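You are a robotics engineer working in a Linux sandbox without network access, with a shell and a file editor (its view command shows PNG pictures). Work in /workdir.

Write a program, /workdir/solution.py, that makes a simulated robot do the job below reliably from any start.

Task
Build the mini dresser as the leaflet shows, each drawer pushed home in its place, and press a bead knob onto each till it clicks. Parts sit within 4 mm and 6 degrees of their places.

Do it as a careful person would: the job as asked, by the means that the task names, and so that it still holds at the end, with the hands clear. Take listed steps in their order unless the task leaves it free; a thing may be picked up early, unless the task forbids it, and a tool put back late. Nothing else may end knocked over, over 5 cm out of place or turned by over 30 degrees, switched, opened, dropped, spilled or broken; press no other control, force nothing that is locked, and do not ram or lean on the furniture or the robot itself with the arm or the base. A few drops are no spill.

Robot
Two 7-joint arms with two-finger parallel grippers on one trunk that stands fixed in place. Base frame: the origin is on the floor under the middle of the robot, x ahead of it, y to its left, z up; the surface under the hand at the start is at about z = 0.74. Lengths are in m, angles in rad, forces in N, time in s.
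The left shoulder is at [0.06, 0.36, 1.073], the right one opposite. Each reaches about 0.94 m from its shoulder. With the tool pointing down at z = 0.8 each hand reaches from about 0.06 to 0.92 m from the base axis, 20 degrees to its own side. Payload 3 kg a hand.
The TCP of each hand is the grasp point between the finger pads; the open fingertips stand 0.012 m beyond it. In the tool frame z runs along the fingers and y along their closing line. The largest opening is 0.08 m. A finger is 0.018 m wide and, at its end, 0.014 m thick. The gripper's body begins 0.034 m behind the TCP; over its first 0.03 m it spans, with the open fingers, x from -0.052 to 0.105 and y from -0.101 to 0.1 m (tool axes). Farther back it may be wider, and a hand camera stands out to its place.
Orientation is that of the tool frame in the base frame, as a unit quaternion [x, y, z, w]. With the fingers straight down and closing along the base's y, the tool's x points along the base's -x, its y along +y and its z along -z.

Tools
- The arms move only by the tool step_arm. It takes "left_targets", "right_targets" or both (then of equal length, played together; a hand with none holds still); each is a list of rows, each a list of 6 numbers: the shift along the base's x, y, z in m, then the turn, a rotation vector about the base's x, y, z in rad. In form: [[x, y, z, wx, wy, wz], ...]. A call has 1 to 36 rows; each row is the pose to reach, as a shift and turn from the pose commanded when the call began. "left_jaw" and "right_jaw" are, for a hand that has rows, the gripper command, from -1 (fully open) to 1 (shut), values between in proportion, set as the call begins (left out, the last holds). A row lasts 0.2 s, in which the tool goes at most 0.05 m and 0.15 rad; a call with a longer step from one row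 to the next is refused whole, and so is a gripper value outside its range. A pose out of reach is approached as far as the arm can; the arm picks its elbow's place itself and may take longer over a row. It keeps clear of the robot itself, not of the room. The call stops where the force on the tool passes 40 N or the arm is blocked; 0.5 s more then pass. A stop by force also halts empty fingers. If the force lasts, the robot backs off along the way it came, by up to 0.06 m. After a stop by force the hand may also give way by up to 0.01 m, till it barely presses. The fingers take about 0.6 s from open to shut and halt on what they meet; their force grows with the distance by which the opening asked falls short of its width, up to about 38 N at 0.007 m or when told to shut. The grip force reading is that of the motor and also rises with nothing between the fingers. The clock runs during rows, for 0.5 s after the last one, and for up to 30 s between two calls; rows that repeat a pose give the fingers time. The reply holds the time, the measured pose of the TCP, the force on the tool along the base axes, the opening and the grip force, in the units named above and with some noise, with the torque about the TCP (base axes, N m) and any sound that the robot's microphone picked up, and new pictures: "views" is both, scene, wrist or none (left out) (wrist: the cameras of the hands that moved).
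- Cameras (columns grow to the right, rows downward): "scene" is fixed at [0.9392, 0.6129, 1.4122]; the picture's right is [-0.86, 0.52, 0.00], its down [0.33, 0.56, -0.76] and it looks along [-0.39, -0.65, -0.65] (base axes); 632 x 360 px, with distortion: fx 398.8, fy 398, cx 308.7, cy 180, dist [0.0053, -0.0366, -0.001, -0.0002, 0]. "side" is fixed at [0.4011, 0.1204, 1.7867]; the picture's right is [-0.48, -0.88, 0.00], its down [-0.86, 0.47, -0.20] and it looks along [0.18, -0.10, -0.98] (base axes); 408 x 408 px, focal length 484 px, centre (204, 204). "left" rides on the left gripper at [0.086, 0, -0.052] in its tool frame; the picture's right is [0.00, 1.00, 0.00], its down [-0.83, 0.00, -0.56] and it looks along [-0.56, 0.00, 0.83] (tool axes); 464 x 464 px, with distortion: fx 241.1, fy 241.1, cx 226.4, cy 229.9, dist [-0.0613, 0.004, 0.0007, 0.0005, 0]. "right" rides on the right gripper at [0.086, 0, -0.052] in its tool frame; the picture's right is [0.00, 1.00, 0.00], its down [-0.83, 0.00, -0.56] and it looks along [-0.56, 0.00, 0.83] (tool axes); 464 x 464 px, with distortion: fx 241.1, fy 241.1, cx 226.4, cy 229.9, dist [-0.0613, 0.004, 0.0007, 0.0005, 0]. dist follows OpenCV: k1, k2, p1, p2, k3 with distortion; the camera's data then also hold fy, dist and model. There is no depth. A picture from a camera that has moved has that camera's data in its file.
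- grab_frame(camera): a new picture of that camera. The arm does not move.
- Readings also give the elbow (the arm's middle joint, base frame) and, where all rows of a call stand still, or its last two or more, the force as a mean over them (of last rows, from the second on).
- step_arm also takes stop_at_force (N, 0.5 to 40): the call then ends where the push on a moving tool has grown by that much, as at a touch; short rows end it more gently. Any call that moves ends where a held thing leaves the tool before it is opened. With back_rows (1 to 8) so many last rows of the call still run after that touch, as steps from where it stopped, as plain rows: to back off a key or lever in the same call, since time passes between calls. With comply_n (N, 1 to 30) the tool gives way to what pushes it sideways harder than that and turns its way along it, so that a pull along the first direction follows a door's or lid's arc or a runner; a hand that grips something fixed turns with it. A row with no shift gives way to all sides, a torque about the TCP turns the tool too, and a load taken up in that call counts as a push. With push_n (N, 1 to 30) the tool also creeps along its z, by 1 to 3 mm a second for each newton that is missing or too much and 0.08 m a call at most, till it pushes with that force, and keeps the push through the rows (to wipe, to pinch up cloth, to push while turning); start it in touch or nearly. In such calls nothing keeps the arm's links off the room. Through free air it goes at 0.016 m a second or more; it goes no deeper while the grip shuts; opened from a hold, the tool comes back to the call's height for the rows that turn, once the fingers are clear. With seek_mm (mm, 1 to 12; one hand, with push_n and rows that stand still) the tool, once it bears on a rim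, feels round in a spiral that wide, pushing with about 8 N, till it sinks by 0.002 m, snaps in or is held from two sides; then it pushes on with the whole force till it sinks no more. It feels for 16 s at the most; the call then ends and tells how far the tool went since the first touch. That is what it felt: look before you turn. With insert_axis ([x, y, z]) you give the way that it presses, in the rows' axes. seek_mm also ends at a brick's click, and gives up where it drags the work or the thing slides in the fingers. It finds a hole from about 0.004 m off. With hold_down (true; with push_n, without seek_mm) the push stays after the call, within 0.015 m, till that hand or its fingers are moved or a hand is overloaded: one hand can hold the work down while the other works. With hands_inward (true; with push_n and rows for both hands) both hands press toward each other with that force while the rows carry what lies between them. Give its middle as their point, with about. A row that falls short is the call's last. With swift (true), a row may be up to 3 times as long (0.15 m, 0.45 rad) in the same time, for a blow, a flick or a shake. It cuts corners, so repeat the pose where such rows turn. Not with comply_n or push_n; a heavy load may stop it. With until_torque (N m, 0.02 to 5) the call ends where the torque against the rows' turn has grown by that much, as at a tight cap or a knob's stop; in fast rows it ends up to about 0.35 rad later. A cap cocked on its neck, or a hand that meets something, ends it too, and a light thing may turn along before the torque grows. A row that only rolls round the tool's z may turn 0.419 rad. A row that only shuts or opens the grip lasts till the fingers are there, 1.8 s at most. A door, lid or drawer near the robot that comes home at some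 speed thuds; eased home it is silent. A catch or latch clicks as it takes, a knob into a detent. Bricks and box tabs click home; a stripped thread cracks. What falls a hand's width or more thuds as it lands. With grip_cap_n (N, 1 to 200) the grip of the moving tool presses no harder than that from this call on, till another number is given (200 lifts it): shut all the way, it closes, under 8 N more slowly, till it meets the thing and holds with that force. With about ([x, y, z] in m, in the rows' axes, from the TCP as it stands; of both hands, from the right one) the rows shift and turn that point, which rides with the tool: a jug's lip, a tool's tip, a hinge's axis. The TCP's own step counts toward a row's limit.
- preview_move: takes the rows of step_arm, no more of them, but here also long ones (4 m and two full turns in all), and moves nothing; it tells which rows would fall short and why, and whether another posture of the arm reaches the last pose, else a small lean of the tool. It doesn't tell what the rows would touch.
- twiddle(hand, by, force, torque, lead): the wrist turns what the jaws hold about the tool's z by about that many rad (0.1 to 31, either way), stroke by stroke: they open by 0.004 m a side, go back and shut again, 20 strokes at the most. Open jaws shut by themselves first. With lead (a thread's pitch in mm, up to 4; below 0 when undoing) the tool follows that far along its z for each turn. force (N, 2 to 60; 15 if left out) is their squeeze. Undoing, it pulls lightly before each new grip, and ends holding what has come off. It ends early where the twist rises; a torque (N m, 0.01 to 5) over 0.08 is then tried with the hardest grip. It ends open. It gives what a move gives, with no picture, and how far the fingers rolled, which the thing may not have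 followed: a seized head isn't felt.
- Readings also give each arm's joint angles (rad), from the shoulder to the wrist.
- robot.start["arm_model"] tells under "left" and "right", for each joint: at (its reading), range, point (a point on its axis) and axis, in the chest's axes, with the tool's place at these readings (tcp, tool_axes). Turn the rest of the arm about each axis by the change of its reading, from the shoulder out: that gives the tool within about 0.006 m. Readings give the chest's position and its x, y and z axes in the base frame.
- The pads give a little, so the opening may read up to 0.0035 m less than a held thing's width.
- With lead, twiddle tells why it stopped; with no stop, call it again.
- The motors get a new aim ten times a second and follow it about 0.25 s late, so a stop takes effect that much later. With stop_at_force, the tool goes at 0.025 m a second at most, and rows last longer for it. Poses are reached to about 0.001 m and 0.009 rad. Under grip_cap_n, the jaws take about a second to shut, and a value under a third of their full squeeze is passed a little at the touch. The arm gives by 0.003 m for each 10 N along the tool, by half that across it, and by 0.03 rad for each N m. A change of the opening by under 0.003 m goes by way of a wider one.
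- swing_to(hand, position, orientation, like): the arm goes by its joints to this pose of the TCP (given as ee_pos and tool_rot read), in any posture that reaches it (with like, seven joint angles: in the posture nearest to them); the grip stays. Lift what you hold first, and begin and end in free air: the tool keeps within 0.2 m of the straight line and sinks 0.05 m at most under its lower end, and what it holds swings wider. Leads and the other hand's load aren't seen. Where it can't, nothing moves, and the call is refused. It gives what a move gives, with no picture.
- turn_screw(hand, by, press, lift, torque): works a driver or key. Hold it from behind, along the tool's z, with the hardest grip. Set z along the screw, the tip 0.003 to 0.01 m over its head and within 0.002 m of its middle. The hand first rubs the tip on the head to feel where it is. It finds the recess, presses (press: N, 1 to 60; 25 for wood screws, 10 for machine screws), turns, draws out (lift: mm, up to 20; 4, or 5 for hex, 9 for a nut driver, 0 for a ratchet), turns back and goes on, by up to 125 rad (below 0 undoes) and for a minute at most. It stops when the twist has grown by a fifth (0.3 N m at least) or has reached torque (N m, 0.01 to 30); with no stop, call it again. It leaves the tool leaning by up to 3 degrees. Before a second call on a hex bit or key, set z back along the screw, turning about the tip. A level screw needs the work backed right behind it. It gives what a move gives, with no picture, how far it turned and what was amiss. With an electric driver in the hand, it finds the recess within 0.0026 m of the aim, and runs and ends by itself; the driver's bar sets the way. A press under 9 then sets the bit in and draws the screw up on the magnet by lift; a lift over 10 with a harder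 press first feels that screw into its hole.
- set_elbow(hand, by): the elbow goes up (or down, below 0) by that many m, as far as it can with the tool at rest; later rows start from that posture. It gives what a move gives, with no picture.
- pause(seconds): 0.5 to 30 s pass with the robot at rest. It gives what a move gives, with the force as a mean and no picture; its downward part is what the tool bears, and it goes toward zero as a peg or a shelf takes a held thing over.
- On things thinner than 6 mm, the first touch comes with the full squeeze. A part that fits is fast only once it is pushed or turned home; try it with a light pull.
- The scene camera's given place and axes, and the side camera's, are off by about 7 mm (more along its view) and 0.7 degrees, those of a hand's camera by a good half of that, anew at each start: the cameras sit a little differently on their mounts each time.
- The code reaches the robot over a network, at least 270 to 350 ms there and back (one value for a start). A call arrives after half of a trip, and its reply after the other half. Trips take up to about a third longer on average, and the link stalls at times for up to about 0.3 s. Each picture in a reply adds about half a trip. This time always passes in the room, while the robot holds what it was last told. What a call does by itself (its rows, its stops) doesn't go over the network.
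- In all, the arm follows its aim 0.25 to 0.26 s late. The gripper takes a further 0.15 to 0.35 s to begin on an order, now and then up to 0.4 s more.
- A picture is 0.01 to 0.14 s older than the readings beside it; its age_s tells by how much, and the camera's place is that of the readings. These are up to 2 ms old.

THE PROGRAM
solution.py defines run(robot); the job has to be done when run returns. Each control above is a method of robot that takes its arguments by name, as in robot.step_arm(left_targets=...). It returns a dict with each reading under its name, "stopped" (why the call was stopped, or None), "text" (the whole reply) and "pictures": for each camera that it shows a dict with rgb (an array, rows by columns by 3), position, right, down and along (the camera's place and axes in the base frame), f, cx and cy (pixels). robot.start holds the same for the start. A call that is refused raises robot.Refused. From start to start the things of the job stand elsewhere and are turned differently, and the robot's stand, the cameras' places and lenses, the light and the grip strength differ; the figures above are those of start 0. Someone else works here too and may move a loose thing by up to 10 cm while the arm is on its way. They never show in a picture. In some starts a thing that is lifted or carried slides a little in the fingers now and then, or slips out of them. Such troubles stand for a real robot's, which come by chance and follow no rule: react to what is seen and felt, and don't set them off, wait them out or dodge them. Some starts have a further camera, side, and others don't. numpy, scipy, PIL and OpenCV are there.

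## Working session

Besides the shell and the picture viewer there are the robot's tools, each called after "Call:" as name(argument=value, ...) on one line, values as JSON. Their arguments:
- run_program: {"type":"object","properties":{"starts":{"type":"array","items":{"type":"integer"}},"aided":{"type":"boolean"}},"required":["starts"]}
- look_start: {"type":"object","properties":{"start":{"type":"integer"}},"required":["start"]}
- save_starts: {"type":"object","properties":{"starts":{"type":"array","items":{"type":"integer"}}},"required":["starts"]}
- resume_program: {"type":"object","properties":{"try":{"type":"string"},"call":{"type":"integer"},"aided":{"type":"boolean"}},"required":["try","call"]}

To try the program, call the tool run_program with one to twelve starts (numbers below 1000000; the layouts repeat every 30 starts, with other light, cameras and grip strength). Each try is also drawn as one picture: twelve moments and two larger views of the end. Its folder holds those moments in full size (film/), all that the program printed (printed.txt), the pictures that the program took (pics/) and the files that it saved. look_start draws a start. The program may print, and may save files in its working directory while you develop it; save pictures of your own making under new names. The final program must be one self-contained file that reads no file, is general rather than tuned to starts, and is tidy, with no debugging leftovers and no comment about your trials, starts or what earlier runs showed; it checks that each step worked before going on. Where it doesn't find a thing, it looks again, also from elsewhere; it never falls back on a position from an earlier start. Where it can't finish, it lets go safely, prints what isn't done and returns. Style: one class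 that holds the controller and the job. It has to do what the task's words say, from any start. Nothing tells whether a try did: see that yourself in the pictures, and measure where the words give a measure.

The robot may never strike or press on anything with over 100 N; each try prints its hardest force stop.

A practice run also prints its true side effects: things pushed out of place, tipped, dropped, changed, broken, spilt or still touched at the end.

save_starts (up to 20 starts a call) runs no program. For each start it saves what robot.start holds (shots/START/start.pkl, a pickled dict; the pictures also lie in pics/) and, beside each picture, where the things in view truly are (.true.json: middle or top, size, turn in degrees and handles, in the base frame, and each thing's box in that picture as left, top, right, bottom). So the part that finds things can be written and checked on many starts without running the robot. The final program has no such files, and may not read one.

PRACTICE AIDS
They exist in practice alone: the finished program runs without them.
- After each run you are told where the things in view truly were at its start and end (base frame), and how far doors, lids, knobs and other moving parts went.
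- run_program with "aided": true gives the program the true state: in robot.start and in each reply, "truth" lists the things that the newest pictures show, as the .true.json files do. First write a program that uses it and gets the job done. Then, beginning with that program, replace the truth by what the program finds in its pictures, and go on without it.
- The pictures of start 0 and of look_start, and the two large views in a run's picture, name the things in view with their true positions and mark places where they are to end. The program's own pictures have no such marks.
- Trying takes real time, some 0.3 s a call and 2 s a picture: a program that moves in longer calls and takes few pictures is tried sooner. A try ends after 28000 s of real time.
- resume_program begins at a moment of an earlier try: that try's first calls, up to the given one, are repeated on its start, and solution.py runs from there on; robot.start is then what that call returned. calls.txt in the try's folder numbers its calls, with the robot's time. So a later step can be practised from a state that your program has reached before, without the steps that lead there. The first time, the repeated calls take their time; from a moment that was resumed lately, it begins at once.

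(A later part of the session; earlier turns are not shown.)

```bash
cd /workdir/w; cat src/b_kit.py; cat src/c_fit.py; cat vt.py; cat rec.py; cat lg.py
```

```text
# ---------------------------------------------------------------- the kit

def clipped(a, b, cut_a, cut_b):
    """Outline of a rectangle with half sizes a and b whose corners are cut off."""
    return [(u * s, v * t) for u, v in ((a, b - cut_b), (a - cut_a, b)) for s in (-1, 1) for t in (-1, 1)]


def grooves(level, half):
    """The four grooves of the plinth or the top, as dark marks on its face."""
    z = (level - 0.02, level + 0.02)
    return ([box((-45.5, 35.5), (y - half, y + half), z, 'groove') for y in (-60.5, 0, 60.5)]
            + [box((41.5 - half, 41.5 + half), 64, z, 'groove')])


def panel_shape(half, rails=()):
    body = solid([(x, y, z) for x, z in clipped(half, 57, 2, 2) for y in (-2.5, 2.5)], 'wood', (Y, 'purple'))
    return [body] + [solid([(x * end, y * side, z) for x, z in ((35, -4), (28, 1)) for end in (-1, 1)
                            for y in (2.5, 8.5)], 'wood') for side in rails]


def drawer_shape(paint):
    return [box((-37.5, -32.5), 27, 21, paint), box((42.5, 45.5), 26, (-21, 14), paint),
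            box((-32.5, 45.5), (23, 26), (-21, 14), paint), box((-32.5, 45.5), (-26, -23), (-21, 14), paint),
            box((-32.5, 42.5), 23, (-20.9, -18), paint, (Z, 'white')), box((-45.5, -37.5), 2.3, 2.3, 'brown')]


def bead_shape():
    rings = ((8.5, 8.5), (-2.5, 8.5), (-8.5, 6.5))
    return [solid([(x, y, z) for x, r in rings for y, z in clipped(r, r, 0.586 * r, 0.586 * r)], 'brown')]


def make_kit():
    """The parts by name. Each has its seat in the plinth's frame: top centre, x to the back, y to the left."""
    shelf = [solid([(x, y, z) for x, y in clipped(41.5, 27, 7, 2.5) for z in (-2.5, 2.5)], 'wood', (Z, 'white'))]
    top = [box(53, 76, 6, 'yellow'), box(6.5, 22, (6, 21), 'wood')] + grooves(-6, 5.5)
    kit = [thing('plinth', 'yellow', [box(53, 76, (-18, 0), 'yellow')] + grooves(0, 3), seat=at(), rest=18),
           thing('back panel', 'purple', panel_shape(63.5), seat=at(41.5, 0, 43, yaw=90), rest=57),
           thing('right panel', 'purple', panel_shape(40, [1]), seat=at(-5, -60.5, 43), rest=57),
           thing('middle panel', 'purple', panel_shape(40, [1, -1]), seat=at(-5, 0, 43), rest=57),
           thing('left panel', 'purple', panel_shape(40, [-1]), seat=at(-5, 60.5, 43), rest=57),
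           thing('right shelf', 'white', shelf, seat=at(-3.5, -30.25, 46.5), rest=11.5),
           thing('left shelf', 'white', shelf, seat=at(-3.5, 30.25, 46.5), rest=11.5),
           thing('top', 'yellow', top, seat=at(0, 0, 98), rest=6)]
    places = {'pink': (30.25, 21), 'teal': (-30.25, 21), 'orange': (30.25, 70), 'blue': (-30.25, 70)}
    kit += [thing(f'{paint} drawer', paint, drawer_shape(paint), seat=at(-6.5, y, z), rest=21)
            for paint, (y, z) in places.items()]
    kit += [thing(f'{paint} knob', 'brown', bead_shape(), seat=at(-53, y, z), rest=8.5)
            for paint, (y, z) in places.items()]
    return {part.name: part for part in kit}


def hand_shape(opening):
    """The gripper in its tool frame, opening in m."""
    half = opening / 2 / MM
    fingers = [body for side in (-1, 1) for body in (
        box(9.5, sorted((side * half, side * (half + 14))), (-7, 12), 'hand'),
        solid([(x * end, side * (half + y), z) for x, y, z in ((9.5, 1, -7), (9.5, 15, -7), (12, 8, -35), (12, 28, -35))
               for end in (-1, 1)], 'hand'))]
    palm = solid([(x * end, y, z) for x, z in ((20, -34), (30, -90)) for end in (-1, 1) for y in (-101, 101)], 'hand')
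    return fingers + [palm, box((-52, -20), 17, (-90, -43), 'hand')]


# ---------------------------------------------------------------- finding and measuring

def refine(item, views, others, spread, reaches=(6, 3, 1.5, 1.5)):
    """Moves a thing onto its edges in the pictures; spread is its doubt in mm and degrees along its own axes.

    Returns the share of its visible edges that were found in place.
    """
    spread = np.array(spread, float) * np.repeat([MM, DEG], 3)
    prior, guess, support = item.pose, np.zeros(6), 0.0
    for reach in reaches:
        found = [find_edges(view, item, others, reach) for view in views]

        def misfit(change):
            pose = prior @ twist(change)
            return np.concatenate([((project(view, apply(pose, local)) - pixels) * normals).sum(1)
                                   for view, (local, pixels, normals, _) in zip(views, found)])

        guess = solve(misfit, spread, guess, max(0.35, reach / 5))
        item.pose = prior @ twist(guess)
        support = (np.abs(misfit(guess)) < 0.8).sum() / max(sum(edges[3] for edges in found), 12)
    return support


def paint_mask(view, paint):
    """True where a picture shows this paint."""
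    a, b = view.chroma[..., 0], view.chroma[..., 1]
    light = view.rgb.max(2)
    if paint == 'white':
        return (np.hypot(a - view.grey[0], b - view.grey[1]) < 0.13) & (light > 0.7 * cv2.blur(light, (61, 61)))
    if paint == 'brown':
        around = cv2.medianBlur(np.minimum(light, 255).astype(np.uint8), 81)
        return (light < 0.75 * around) & (a - view.grey[0] > b - view.grey[1] + 0.08) & (a > 0.1) & (b > -0.15)
    hues = np.array([np.arctan2(*CHROMA[name][::-1]) for name in PAINTS[2:8]])
    nearest = np.cos(np.arctan2(b, a)[..., None] - hues).argmax(2)
    mask = (nearest == PAINTS.index(paint) - 2) & (np.hypot(a, b) > (0.55 if paint in ('yellow', 'orange') else 0.33))
    if paint == 'yellow':
        mask &= light > 0.62 * cv2.dilate(light, np.ones((9, 9)))
    return mask
from lg import *
for _f in('a_geo','b_kit','c_fit'): exec(compile(open('/workdir/w/src/%s.py'%_f).read(),_f,'exec'))
def views(run):
    L=load(run); out=[]; tag='start'; O=None; last=None
    for e in L:
        if e[0]=='mark':
            if e[2][0]=='tag': tag=e[2][1]
            if e[2][0]=='O': O=e[2][1]
            continue
        if 'time_s' in e[2]: last=e[2]
        for c,p in (e[2].get('pictures') or {}).items():
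            v=develop(p); v.hand=c; v.tag=tag; v.truth=e[2].get('truth'); v.raw=p['rgb']; v.last=last; v.file=p['file']; out.append(v)
    return out,O
def draw(v,items,others=[],s=3,reach=None,crop=True):
    im=cv2.resize(v.raw,None,fx=s,fy=s,interpolation=cv2.INTER_CUBIC); allp=[]
    for it in items:
        loc,px,n,cnt=find_edges(v,it,[o for o in others+items if o is not it],reach or 1.5)
        if not len(loc): continue
        q=project(v,apply(it.pose,loc)); allp.append(q)
        for a,b in zip(q,px):
            cv2.circle(im,tuple(((a+.5)*s*16-8).astype(int)),12,(255,0,0),-1,cv2.LINE_AA,4)
            if reach: cv2.circle(im,tuple(((b+.5)*s*16-8).astype(int)),12,(0,255,255),-1,cv2.LINE_AA,4)
    return im
def ortho(v,o,a,b,ra,rb,res=0.2):
    A,B=np.meshgrid(np.arange(ra[0],ra[1],res),np.arange(rb[0],rb[1],res))
    uv=project(v,(np.array(o)+MM*(A[...,None]*np.array(a)+B[...,None]*np.array(b))).reshape(-1,3)).reshape(*A.shape,2).astype(np.float32)
    im=cv2.remap(v.raw,uv,None,cv2.INTER_CUBIC)
    for t in np.arange(np.ceil(ra[0]/10)*10,ra[1],10):
        u=int(round((t-ra[0])/res)); im[::5,u:u+1]=255; cv2.putText(im,'%d'%t,(u+1,10),0,0.35,(255,0,0),1)
    for t in np.arange(np.ceil(rb[0]/10)*10,rb[1],10):
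        u=int(round((t-rb[0])/res)); im[u:u+1,::5]=255; cv2.putText(im,'%d'%t,(1,u-1),0,0.35,(255,0,0),1)
    return im
def save(n,im): cv2.imwrite(n,np.ascontiguousarray(im[...,::-1]))
def calib(vv,pl,others=[],sp=None):
    spread=np.r_[[4*MM]*3,[0.8*DEG]*3,20*MM,20*MM,2*MM,0,0,5*DEG] if sp is None else sp
    x=np.zeros(12); P0=pl.pose.copy()
    for reach in(16,8,4,2,1.5):
        pl.pose=P0@twist(x[6:])
        for v in vv: v.camera=v.given@twist(x[:6])
        E=[find_edges(v,pl,others,reach) for v in vv]
        def mis(x):
            P=P0@twist(x[6:]); C=twist(x[:6])
            return np.concatenate([((project(v,apply(P,e[0]),v.given@C)-e[1])*e[2]).sum(1) for v,e in zip(vv,E)])
        x=solve(mis,spread,x,max(0.3,reach/5))
    pl.pose=P0@twist(x[6:]); r=mis(x)
    return x,r,E
def cviews(n):
    vs,O=views('012_start%s'%n); cors=pickle.load(open('/workdir/w/cors.pkl','rb'))
    vs=[v for v in vs if v.hand in('left','right')]
    for v in vs: v.camera=v.given@cors[str(n),v.hand][0]
    return vs,O,cors[str(n),'left'][1]

def truekit(O,P,vs):
    K=make_kit(); K['plinth'].pose=P; o=frame(O+[0,0,.748])
    for n,a in{'back panel':at(-65,190,57,90),'right panel':at(25,140,57),'middle panel':at(25,190,57),'left panel':at(25,240,57),'right shelf':at(-110,335,11.5),'left shelf':at(15,335,11.5),
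        'pink drawer':at(-117,-245,21),'teal drawer':at(8,-155,21),'orange drawer':at(-117,-155,21),'blue drawer':at(8,-245,21),
        'pink knob':at(-153.5,-335,8.5),'teal knob':at(-93.5,-335,8.5),'orange knob':at(-33.5,-335,8.5),'blue knob':at(26.5,-335,8.5)}.items(): K[n].pose=o@a
    t=[t for v in vs for t in v.truth or [] if t['name']=='dresser top'][0]
    K['top'].pose=at(t['centre'][0]*1e3,t['centre'][1]*1e3,754,t['yaw']+90)
    for v in vs:
        h=thing('hand','hand',hand_shape(v.last[v.hand+'_gripper_width'])); h.pose=v.given@inverse(MOUNT); v.blind=[h]
    return K


# ---- development recorder (not part of the final program) ----
import pickle as _pickle, time as _time


class _Rec:
    def __init__(s, robot):
        s._r = robot; s.Refused = robot.Refused; s.start = robot.start
        s.log = [('start', {}, s._slim(robot.start), _time.time(), _time.process_time())]

    def _slim(s, r):
        r = dict(r)
        r['pictures'] = {k: {a: b for a, b in p.items() if a != 'rgb'} for k, p in (r.get('pictures') or {}).items()}
        return r

    def __getattr__(s, name):
        def call(**kw):
            try:
                r = getattr(s._r, name)(**kw)
            except s.Refused as e:
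                s.log.append((name, kw, {'refused': str(e)}, _time.time(), _time.process_time())); raise
            s.log.append((name, kw, s._slim(r), _time.time(), _time.process_time()))
            return r
        return call

    def mark(s, *a):
        s.log.append(('mark', {}, a, _time.time(), _time.process_time()))

    def save(s):
        _pickle.dump(s.log, open('log.pkl', 'wb'))
import pickle,glob,os,numpy as np,cv2
from scipy.spatial.transform import Rotation as Rot
np.set_printoptions(suppress=True,precision=2,linewidth=170)
def load(run,rgb=True):
    run=run if os.path.isdir(run) else '/workdir/runs/'+run
    L=pickle.load(open(run+'/log.pkl','rb'))
    if rgb:
        files={c:sorted(glob.glob(run+'/pics/*_%s.png'%c),key=lambda f:int(os.path.basename(f).split('_')[0])) for c in('left','right','scene','side')}
        for e in L:
            if e[0]!='mark':
                for c,p in (e[2].get('pictures') or {}).items():
                    p['file']=files[c].pop(0); p['rgb']=cv2.imread(p['file'])[...,::-1].copy()
    return L
```

```bash
cd /workdir/w; cat data1.py; cat proto.py; ls /workdir /workdir/tries 2>/dev/null | head -60
```

```text
import numpy as np
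from scipy.spatial.transform import Rotation
DOWN = np.diag([-1.0, 1.0, -1.0])
def frame(pos=(0, 0, 0), rot=np.eye(3)):
    T = np.eye(4); T[:3, :3], T[:3, 3] = rot, pos; return T
def tool(pos, yaw=0.0, tilt=0.0, roll=0.0):
    return frame(pos, Rotation.from_euler('XYZ', [roll, -tilt, yaw], degrees=True).as_matrix() @ DOWN)
def angles(T):
    roll, tilt, yaw = Rotation.from_matrix(T[:3, :3] @ DOWN).as_euler('XYZ', degrees=True)
    return np.array([(yaw + 250) % 360 - 250, -tilt, roll])
def gap(A, B):
    return np.r_[B[:3, 3] - A[:3, 3], Rotation.from_matrix(B[:3, :3] @ A[:3, :3].T).as_rotvec()]
def aim(target, dist, yaw=0, tilt=0, roll=0):
    R = tool((0,0,0), yaw, tilt, roll)[:3,:3]
    return frame(np.array(target) - dist * R @ [-.5624, 0, .8269] - R @ [.0863, 0, -.0518], R)
class B:
    def __init__(s, r):
        s.r = r; s.last = r.start; s.cmd = {h: s.at(h) for h in ('left', 'right')}
    def at(s, h): return frame(s.last[h + '_ee_pos'], Rotation.from_quat(s.last[h + '_tool_rot']).as_matrix())
    def move(s, h, *poses, step=0.045, hold=0, **kw):
        path = []; A = s.cmd[h]
        for Bp in poses:
            a, b = np.r_[A[:3, 3], angles(A)], np.r_[Bp[:3, 3], angles(Bp)]
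            n = int(np.ceil(1.5 * max(np.linalg.norm((b - a)[:3]) / step, np.abs(b - a)[3:].sum() / 8, 0.1)))
            t = np.arange(1, n + 1) / n
            path += [tool(v[:3], *v[3:]) for v in a + (t * t * (3 - 2 * t))[:, None] * (b - a)]
            A = Bp
        path += [A] * hold
        while path:
            rows = []
            for P in path[:36]:
                g = gap(s.cmd[h], P)
                if np.linalg.norm(g[3:]) > 2.8: break
                rows.append(g.tolist())
            s.last = s.r.step_arm(**{h + '_targets': rows}, **kw)
            s.cmd[h] = path[len(rows) - 1]; path = path[len(rows):]
            s.r.mark('cmd', h, s.cmd[h])
            extra = [l for l in s.last['text'].split('\n') if not l.startswith(('left', 'right', 'chest', 'time_s'))]
            if extra: print(h, extra); s.cmd[h] = s.at(h)
    def look(s, h, P, tag):
        s.move(h, P); s.r.mark('tag', tag); s.r.grab_frame(camera=h)
def run(robot):
    r = _Rec(robot)
    try: go(r)
    finally: r.save()
def go(r):
    x = B(r); T = r.start['truth']
    b = [t for t in T if 'wide' in t['name']][0]; O = np.array([b['centre'][0] + 0.065, b['centre'][1] - 0.19, 0]); P = O + [0, 0, 0.766]
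    top = np.array([t for t in T if 'dresser top' in t['name']][0]['centre'])
    r.mark('O', O)
    x.look('left', tool((0.42, 0.33, 1.08), -15), 'survey')
    x.look('right', tool((0.42, -0.22, 1.08), 15), 'survey')
    for yaw, tilt, d in ((0, -20, 0.27), (75, 0, 0.24), (0, 0, 0.22), (-70, 0, 0.24)):
        x.look('right', aim(P, d, yaw, tilt), 'cal')
    x.look('right', aim(O + [-0.055, -0.24, 0.76], 0.27, 0, -20), 'drawers')
    x.look('right', aim(O + [-0.117, -0.245, 0.77], 0.19, 0, -10), 'drawer')
    x.look('right', aim(O + [-0.033, -0.335, 0.757], 0.15, 0, -10), 'bead')
    x.look('right', aim(O + [-0.033, -0.335, 0.757], 0.15, -180, -5), 'bead')
    x.move('right', tool((0.45, -0.36, 1.05)))
    for yaw, tilt, d in ((0, -20, 0.29), (60, 0, 0.26), (0, 0, 0.22), (-90, 0, 0.26)):
        x.look('left', aim(P, d, yaw, tilt), 'cal')
    x.look('left', tool(O + [-0.065, 0.215, 0.92], -90), 'wide')
    x.look('left', aim(O + [0, 0.2, 0.8], 0.25, -30, -15), 'panels')
    x.look('left', tool(O + [0.005, 0.143, 0.92], 0, 5), 'upright')
    x.look('left', aim(O + [-0.11, 0.335, 0.76], 0.22, 0, -10), 'shelf')
    x.look('left', aim(top, 0.25, 0, -15), 'top')
    x.move('left', tool(O + [-0.12, 0.0, 0.98], -180, 0))
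    x.look('left', tool(O + [-0.12, 0.0, 0.93], -180, 40), 'f40')
    print(np.round(x.last['left_joint angles'], 2))
    for i in range(6): x.move('left', x.cmd['left'])
    for i in range(4): x.last = r.pause(seconds=0.5)
    r.mark('tag', 'rest'); r.grab_frame(camera='left'); r.grab_frame(camera='left')
    x.move('left', x.cmd['left'], views='wrist')
L='left'; Rr='right'
F40=ori(-179.9,40); LIKE=[0.3,0.6,0.4,2.1,-1.8,0.6,-0.9]
def run(robot):
    x=X(robot); T=robot.start['truth']
    b=[t for t in T if 'wide' in t['name']][0]; x.O=np.array([b['centre'][0]+0.065,b['centre'][1]-0.19,0]); print('O',x.O)
    x.top=[t for t in T if 'dresser top' in t['name']][0]
    try: go(x,x.O)
    finally: x.save()
def st(x,*n,cam='scene',near=True):
    r=x.r.grab_frame(camera=cam) if cam=='scene' else x.snap(cam,'st'); out=[]
    for t in r['truth']:
        c=np.array(t['centre'])-x.O
        if any(k in t['name'] for k in n) and (abs(c[1])<0.1 or not near): out.append('%s %s %d/%d'%(t['name'].split()[-1][:3],(c*1e3).round().astype(int),t['yaw'],t['tilt']))
    print('     ',' | '.join(out))
def panel(x,src,dst,R):
    x.move(L,np.r_[src[:2],0.93],R,jaw=0.35)
    x.move(L,src+0.035*Z,R)
    x.fine(L,src,R)
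    x.move(L,jaw=1,hold=3); x.note(L,'grip')
    x.rel(L,0.02*Z,step=0.01)
    x.move(L,src+0.14*Z,R)
    x.move(L,np.r_[dst[:2],src[2]+0.14],R)
    x.move(L,np.r_[dst[:2],src[2]+0.05],R)
    x.fine(L,np.r_[dst[:2],src[2]+0.022],R); st(x,'panel',cam=L)
    x.rel(L,-0.025*Z,step=0.003,stop_at_force=6); x.note(L,'down')
    x.move(L,jaw=0.35,hold=3)
    x.rel(L,0.07*Z); st(x,'panel',cam=L)
def shelf(x,src,y,R):
    O=x.O
    x.move(L,np.r_[src[:2],0.92],R,jaw=-1)
    x.move(L,src+0.03*Z,R)
    x.fine(L,src,R)
    x.move(L,jaw=1,hold=4); x.note(L,'grip')
    x.move(L,np.r_[src[:2],0.93],R)
    z=src[2]+0.053+0.003
    x.move(L,O+[-0.145,y,0.93],R)
    x.fine(L,O+[-0.132,y,z],R); st(x,'shelf',cam=L)
    x.move(L,O+[-0.065,y,z],R,step=0.005,stop_at_force=6)
    x.move(L,O+[-0.065,y,z-0.002],R); x.note(L,'set')
    x.move(L,jaw=-0.7,hold=3)
    x.move(L,O+[-0.095,y,z],R)
    R=ori(0,22)
    x.fine(L,O+[-0.09,y,0.820],R,jaw=0.75)
    x.move(L,O+[-0.062,y,0.820],R,step=0.005)
    x.move(L,O+[-0.0585,y,0.820],R,step=0.002); x.note(L,'home')
    x.move(L,O+[-0.11,y,0.84],R); st(x,'shelf','wide',cam=L)
    x.move(L,O+[-0.13,y,0.93],R)
def top(x,O):
    src=np.r_[x.top['centre'][:2],0.774]; a=(x.top['yaw']+90+180)%360-180
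    fin=0 if -200<a<60 else -179.9
    a=(a+fin+200)%360-200
    x.move(L,src+0.19*Z,ori(a/2),jaw=-0.7); R=ori(a)
    x.move(L,src+0.19*Z,R); st(x,'top',cam=L,near=False); x.move(L,src+0.04*Z,R); x.fine(L,src,R)
    x.move(L,jaw=1,hold=4); x.note(L,'grip')
    x.move(L,src+0.16*Z,R); x.move(L,src+0.16*Z,ori((a+fin)/2)); R=ori(fin); x.move(L,src+0.16*Z,R)
    x.move(L,O+[0,0,0.92],R); x.fine(L,O+[0,0,0.897],R); st(x,'panel','top',cam=L)
    x.rel(L,-0.016*Z,step=0.0015,stop_at_force=4); x.note(L,'down')
    x.move(L,jaw=-0.5,hold=3); x.rel(L,0.05*Z); st(x,'top','wide')
    x.move(L,O+[-0.15,0.1,0.98],ori(-60))
def stage(x,O,src,dst,jaw):
    R=ori(0)
    x.move(Rr,np.r_[src[:2],0.87],R,jaw=jaw); st(x,'drawer' if jaw<0 else 'bead',cam=Rr,near=False); x.move(Rr,src+0.02*Z,R); x.move(Rr,src+0.004*Z,R,step=0.01); x.move(Rr,src,R)
    x.move(Rr,jaw=1,hold=4); x.note(Rr,'grip')
    x.move(Rr,np.r_[src[:2],0.84],R)
    x.move(Rr,np.r_[dst[0],src[1],0.84],R)
    x.move(Rr,np.r_[dst[:2],0.84],R); x.move(Rr,dst+0.005*Z,R,step=0.02)
    x.rel(Rr,-0.009*Z,step=0.002,stop_at_force=4)
    x.move(Rr,jaw=jaw,hold=3); x.rel(Rr,0.08*Z); st(x,'drawer','bead',cam=Rr)
    x.move(Rr,O+[-0.15,-0.3,0.95],R)
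def drawer(x,O,sx,sy,y,z):
    S=O+[-0.16,0,0]
    stage(x,O,O+[sx,sy,0.773],S+[0,0,0.773],-1)
    g=S+[-0.035,0,0.773]
    x.move(L,g+[-0.02,0,0.12],F40,jaw=-1)
    x.move(L,g+[-0.015,0,0.03],F40); x.fine(L,g,F40); x.move(L,jaw=1,hold=4); x.note(L,'grip')
    h=z+0.025+0.0015
    x.move(L,np.r_[g[:2],h],F40)
    x.fine(L,O+[-0.142,y,h],F40); st(x,'drawer',cam=L)
    x.move(L,O+[-0.063,y,h],F40,step=0.005,stop_at_force=6); x.note(L,'in')
    x.move(L,jaw=-0.7,hold=3); x.move(L,O+[-0.088,y,h],F40)
    x.move(L,O+[-0.087,y,z+0.0245],F40,jaw=0.6,hold=3)
    x.fine(L,O+[-0.067,y,z+0.0245],F40,step=0.005)
    x.move(L,jaw=1,hold=3); x.move(L,jaw=0.8,hold=3)
    x.move(L,O+[-0.0595,y,z+0.0245],F40,step=0.001,stop_at_force=2.5); x.note(L,'home')
    x.move(L,O+[-0.13,y,0.87],F40); st(x,'drawer','top','wide',cam=L)
    x.move(L,O+[-0.15,0.2,0.92],F40)
def bead(x,O,sx,y,z):
    S=O+[-0.16,0,0]
    stage(x,O,O+[sx+0.002,-0.335,0.7625],S+[0.002,0,0.7625],0)
    g=S+[-0.007,0,0.7645]
    x.move(L,g+[-0.03,0,0.08],F40,jaw=0)
    x.move(L,g+[0,0,0.02],F40); x.move(L,g+[0,0,0.003],F40,step=0.01); x.move(L,g,F40); x.move(L,jaw=1,hold=4); x.note(L,'grip')
    h=z+0.021+0.008
    x.move(L,np.r_[g[:2],h],F40)
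    x.move(L,O+[-0.085,y,h],F40)
    x.fine(L,O+[-0.072,y,h],F40); st(x,'bead',cam=L)
    x.move(L,O+[-0.063,y,h],F40,step=0.002,stop_at_force=2.5)
    for i in range(8):
        x.last=x.r.step_arm(left_targets=[[0.001,0,0,0,0,0]]*4)
        F=x.last['left_wrist_force']; e=x.extra()
        print('   ',((x.pose(L)[0]-x.O)*1e3).round(1),F,e[:100])
        if F[0]<-7 or 'snap' in e: break
    st(x,'top','wide','plinth','bead')
    x.move(L,jaw=0.3,hold=3); x.move(L,O+[-0.12,y,h+0.01],F40); st(x,'top','bead',cam=L)
    x.move(L,O+[-0.15,0.2,0.92],F40)
def go(x,O):
    x.move(Rr,O+[-0.15,-0.35,1.0])
    x.move(L,O+[-0.065,0.22,1.0],ori(45))
    panel(x,O+[-0.065,0.22,0.844],O+[0.0415,0.03,0],ori(90,0,-20))
    x.move(L,O+[0.0,0.1,1.0],ori(45))
    R=ori(0,20)
    for ys,yd in((0.143,-0.0605),(0.19,0),(0.237,0.0605)):
        panel(x,O+[0.015,ys,0.844],O+[-0.015,yd,0],R)
    t=6 if O[0]<0.56 else 12
    x.move(L,O+[-0.13,0.1,0.95],ori(0,t))
    shelf(x,O+[-0.11-0.0375,0.335,0.7635],-0.03025,ori(0,t))
    shelf(x,O+[0.015-0.0375,0.335,0.7635],0.03025,ori(0,15))
    top(x,O)
    x.swing(L,O+[-0.17,0.15,0.98],F40,LIKE)
    x.move(L,O+[-0.15,0.2,0.92],F40)
    drawer(x,O,-0.117,-0.245,0.03025,0.766)
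    drawer(x,O,0.008,-0.155,-0.03025,0.766)
    drawer(x,O,-0.117,-0.155,0.03025,0.815)
    drawer(x,O,0.008,-0.245,-0.03025,0.815)
    for sx,y,z in((-0.153,0.03025,0.766),(-0.093,-0.03025,0.766),(-0.033,0.03025,0.815),(0.027,-0.03025,0.815)): bead(x,O,sx,y,z)
/workdir:
pics
runs
shots
solution.py
start0
w
```

View /workdir/start0/pics/000_scene.png

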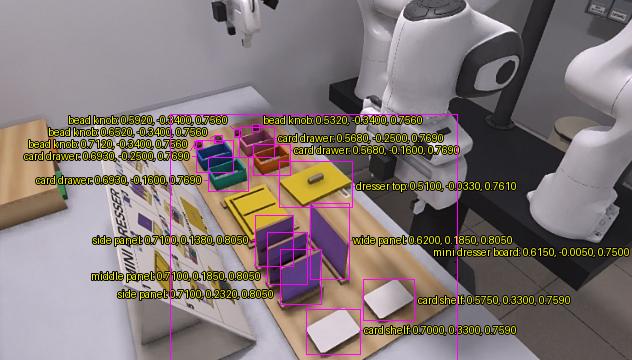

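```bash
cd /workdir; ls runs; ls runs/012_start32 runs/012_start32/pics; cat w/mont.py; cat w/t3.py; cat w/ik.py; cd w; python mont.py a.png 0.8 5 1 $(ls -v ../runs/012_start32/pics/*.png | grep -v -e scene -e side)
```

```text
003_start0
004_start0
005_start5
006_start0
007_start0
008_start0
009_start0
010_start0
011_start0
011_start1
011_start2
011_start3
011_start4
011_start6
012_start32
012_start33
012_start35
012_start37
012_start40
012_start43
012_start46
012_start49
012_start51
012_start52
012_start56
012_start57
runs/012_start32:
calls.txt
film
film.png
log.pkl
pics
printed.txt
solution.py

runs/012_start32/pics:
000_left.json
000_left.png
000_right.json
000_right.png
000_scene.json
000_scene.png
000_side.json
000_side.png
002_left.json
002_left.png
004_right.json
004_right.png
007_right.json
007_right.png
009_right.json
009_right.png
012_right.json
012_right.png
014_right.json
014_right.png
017_right.json
017_right.png
019_right.json
019_right.png
021_right.json
021_right.png
025_right.json
025_right.png
031_left.json
031_left.png
033_left.json
033_left.png
036_left.json
036_left.png
038_left.json
038_left.png
041_left.json
041_left.png
043_left.json
043_left.png
046_left.json
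046_left.png
048_left.json
048_left.png
051_left.json
051_left.png
056_left.json
056_left.png
069_left.json
069_left.png
070_left.json
070_left.png
071_left.json
071_left.png
import sys,cv2,numpy as np,glob,os
# mont.py out scale cols rot files...
out,s,cols,rot=sys.argv[1],float(sys.argv[2]),int(sys.argv[3]),int(sys.argv[4])
ims=[]
for f in sys.argv[5:]:
    im=cv2.imread(f)
    if rot: im=im[::-1,::-1].copy()
    if ims: im=cv2.resize(im,ims[0].shape[1::-1],interpolation=cv2.INTER_CUBIC)
    else: im=cv2.resize(im,None,fx=s,fy=s,interpolation=cv2.INTER_CUBIC if s>1 else cv2.INTER_AREA)
    cv2.putText(im,os.path.basename(f)[:-4],(4,14),0,0.5,(0,0,255),1); ims.append(im)
while len(ims)%cols: ims.append(np.zeros_like(ims[0]))
cv2.imwrite(out,np.vstack([np.hstack(ims[i:i+cols]) for i in range(0,len(ims),cols)]))
from vt import *
rows={}
for n in(32,33,35,37,40,43,46,49,51,52,56,57):
    vs,O,P=cviews(n); K=truekit(O,P,vs); A=list(K.values())
    bd=thing('board','wood',[box((-230,90),400,(-8,0),'wood')]); bd.pose=frame(O+[0,0,.748])
    for h in('left','right'):
        acc={}
        for v in vs:
            if v.hand!=h or v.tag in('start','rest','survey'): continue
            uv=np.stack(np.meshgrid(np.arange(0,464,3),np.arange(0,464,3)),-1); hit=cast(A+[bd]+v.blind,v.camera[:3,3],sight(v,uv.reshape(-1,2)))
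            lab=np.where(hit.index<0,99,hit.paint+20*(hit.index==len(A))+40*((hit.paint==1)&(hit.index>7))).reshape(uv.shape[:2]).astype(np.uint8)
            ok=cv2.erode(lab,np.ones((3,3)))==cv2.dilate(lab,np.ones((3,3)))
            F=np.dstack([v.chroma[::3,::3],v.rgb[::3,::3].max(2)])
            for l in np.unique(lab[ok]): acc.setdefault(l,[]).append(F[ok&(lab==l)])
        for l,a in acc.items(): rows.setdefault(l,[]).append((n,h,np.percentile(np.vstack(a),[5,50,95],axis=0)))
for l in sorted(rows):
    name={20:'board',99:'bg',41:'floor'}.get(l) or PAINTS[l]
    M=np.array([r[2] for r in rows[l]])
    print('%-7s'%name,'a med',np.r_[M[:,1,0].min(),M[:,1,0].max()],'ext',np.r_[M[:,0,0].min(),M[:,2,0].max()],' b med',np.r_[M[:,1,1].min(),M[:,1,1].max()],'ext',np.r_[M[:,0,1].min(),M[:,2,1].max()],' L',np.r_[M[:,0,2].min(),M[:,1,2].min(),M[:,1,2].max(),M[:,2,2].max()].round())
for l in(1,8):
    print(PAINTS[l]); B={(r[0],r[1]):r[2] for r in rows[20]}
    for n,h,m in rows[l]: print(' ',n,h[0],(m[:,:2]-B[n,h][1,:2]).T.ravel(),'board',B[n,h][:,:2].T.ravel())
import numpy as np,pickle
from scipy.spatial.transform import Rotation as Rot
from head import ori,RV
D=pickle.load(open('../shots/0/start.pkl','rb')); AM=D['arm_model']; CH=np.array(D['chest position'])
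def fk(h,q):
    m=AM[h]; R=np.eye(3); t=np.zeros(3); pts=[];ax=[]
    for i in range(7):
        p=R@m['point'][i]+t; a=R@m['axis'][i]; pts.append(p+CH); ax.append(a)
        Q=RV(a/np.linalg.norm(a)*(q[i]-m['at'][i])); R=Q@R; t=Q@(t-p)+p
    return R@m['tcp']+t+CH,R@np.array(m['tool_axes']).T,np.array(pts),np.array(ax)
def ik(h,p,R,q=None,n=25):
    m=AM[h]; q=np.array(m['at']) if q is None else q.copy(); lo,hi=np.array(m['range']).T
    p0,R0,_,_=fk(h,q); w=Rot.from_matrix(R@R0.T).as_rotvec()
    for k in range(n+15):
        f=min(1,(k+1)/n); tp=p0+(p-p0)*f; tR=RV(w*f)@R0
        for it in range(2):
            x,X,pts,ax=fk(h,q); J=np.r_[np.cross(ax,x-pts).T,ax.T*.3]
            e=np.r_[tp-x,Rot.from_matrix(tR@X.T).as_rotvec()*.3]
            Ji=J.T@np.linalg.inv(J@J.T+1e-4*np.eye(6))
            g=-0.05*(q-np.array([0,0,0,q[3],0,q[5],q[6]]))*np.array([0,0,1,0,0,0,0])+0.02*(1/np.maximum(q-lo,.05)**2-1/np.maximum(hi-q,.05)**2)*.1
            q=np.clip(q+Ji@e+(np.eye(7)-Ji@J)@np.clip(g,-.05,.05),lo,hi)
    x,X,pts,ax=fk(h,q)
    return q,np.linalg.norm(x-p),pts,np.minimum(q-lo,hi-q)
if __name__=='__main__':
  for name,h,off,yaw,tilt,roll in[('wide ins','left',(.0415,.03,.86),90,0,-20),('wide ins','left',(.0415,.03,.86),-90,0,-20),('wide high','left',(.0415,.03,.97),90,0,-20),('wide pick','left',(-.065,.22,.85),90,0,-20),('wide pick','left',(-.065,.22,.85),-90,0,-15),
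     ('upr ins','left',(-.015,-.06,.86),0,20,0),('upr high','left',(-.015,-.06,.99),0,20,0),('upr pick','left',(.015,.237,.85),0,20,0),
     ('shelf pick','left',(-.145,.335,.765),-179,40,0),('shelf ins','left',(-.055,-.03,.82),-179,40,0),('shelf pre','left',(-.14,.03,.82),-179,40,0),
     ('drawer pick','right',(-.14,-.245,.78),179,36,0),('drawer ins','right',(-.06,.03,.8),179,36,0),('bead pick','right',(-.155,-.335,.764),179,50,0),('bead ins','right',(-.055,.03,.79),179,50,0),('bead ins','right',(-.1,-.03,.79),179,50,0)]:
    print(name,h,yaw,tilt,roll)
    for O in[(.535,-.055),(.535,.095),(.735,-.055),(.735,.095)]:
        p=np.array(off)+[*O,0]
        q,_,_,_=ik(h,p+[-.05,0,.05],ori(yaw/2))
        q,_,_,_=ik(h,p+[-.05,0,.05],ori(yaw),q)
        q,e,pts,mg=ik(h,p,ori(yaw,tilt,roll),q)
        print('   ',O,'err %.4f'%e,q.round(2),'margin %.2f j%d'%(mg.min(),mg.argmin()+1),'wrist',pts[4].round(3))
```

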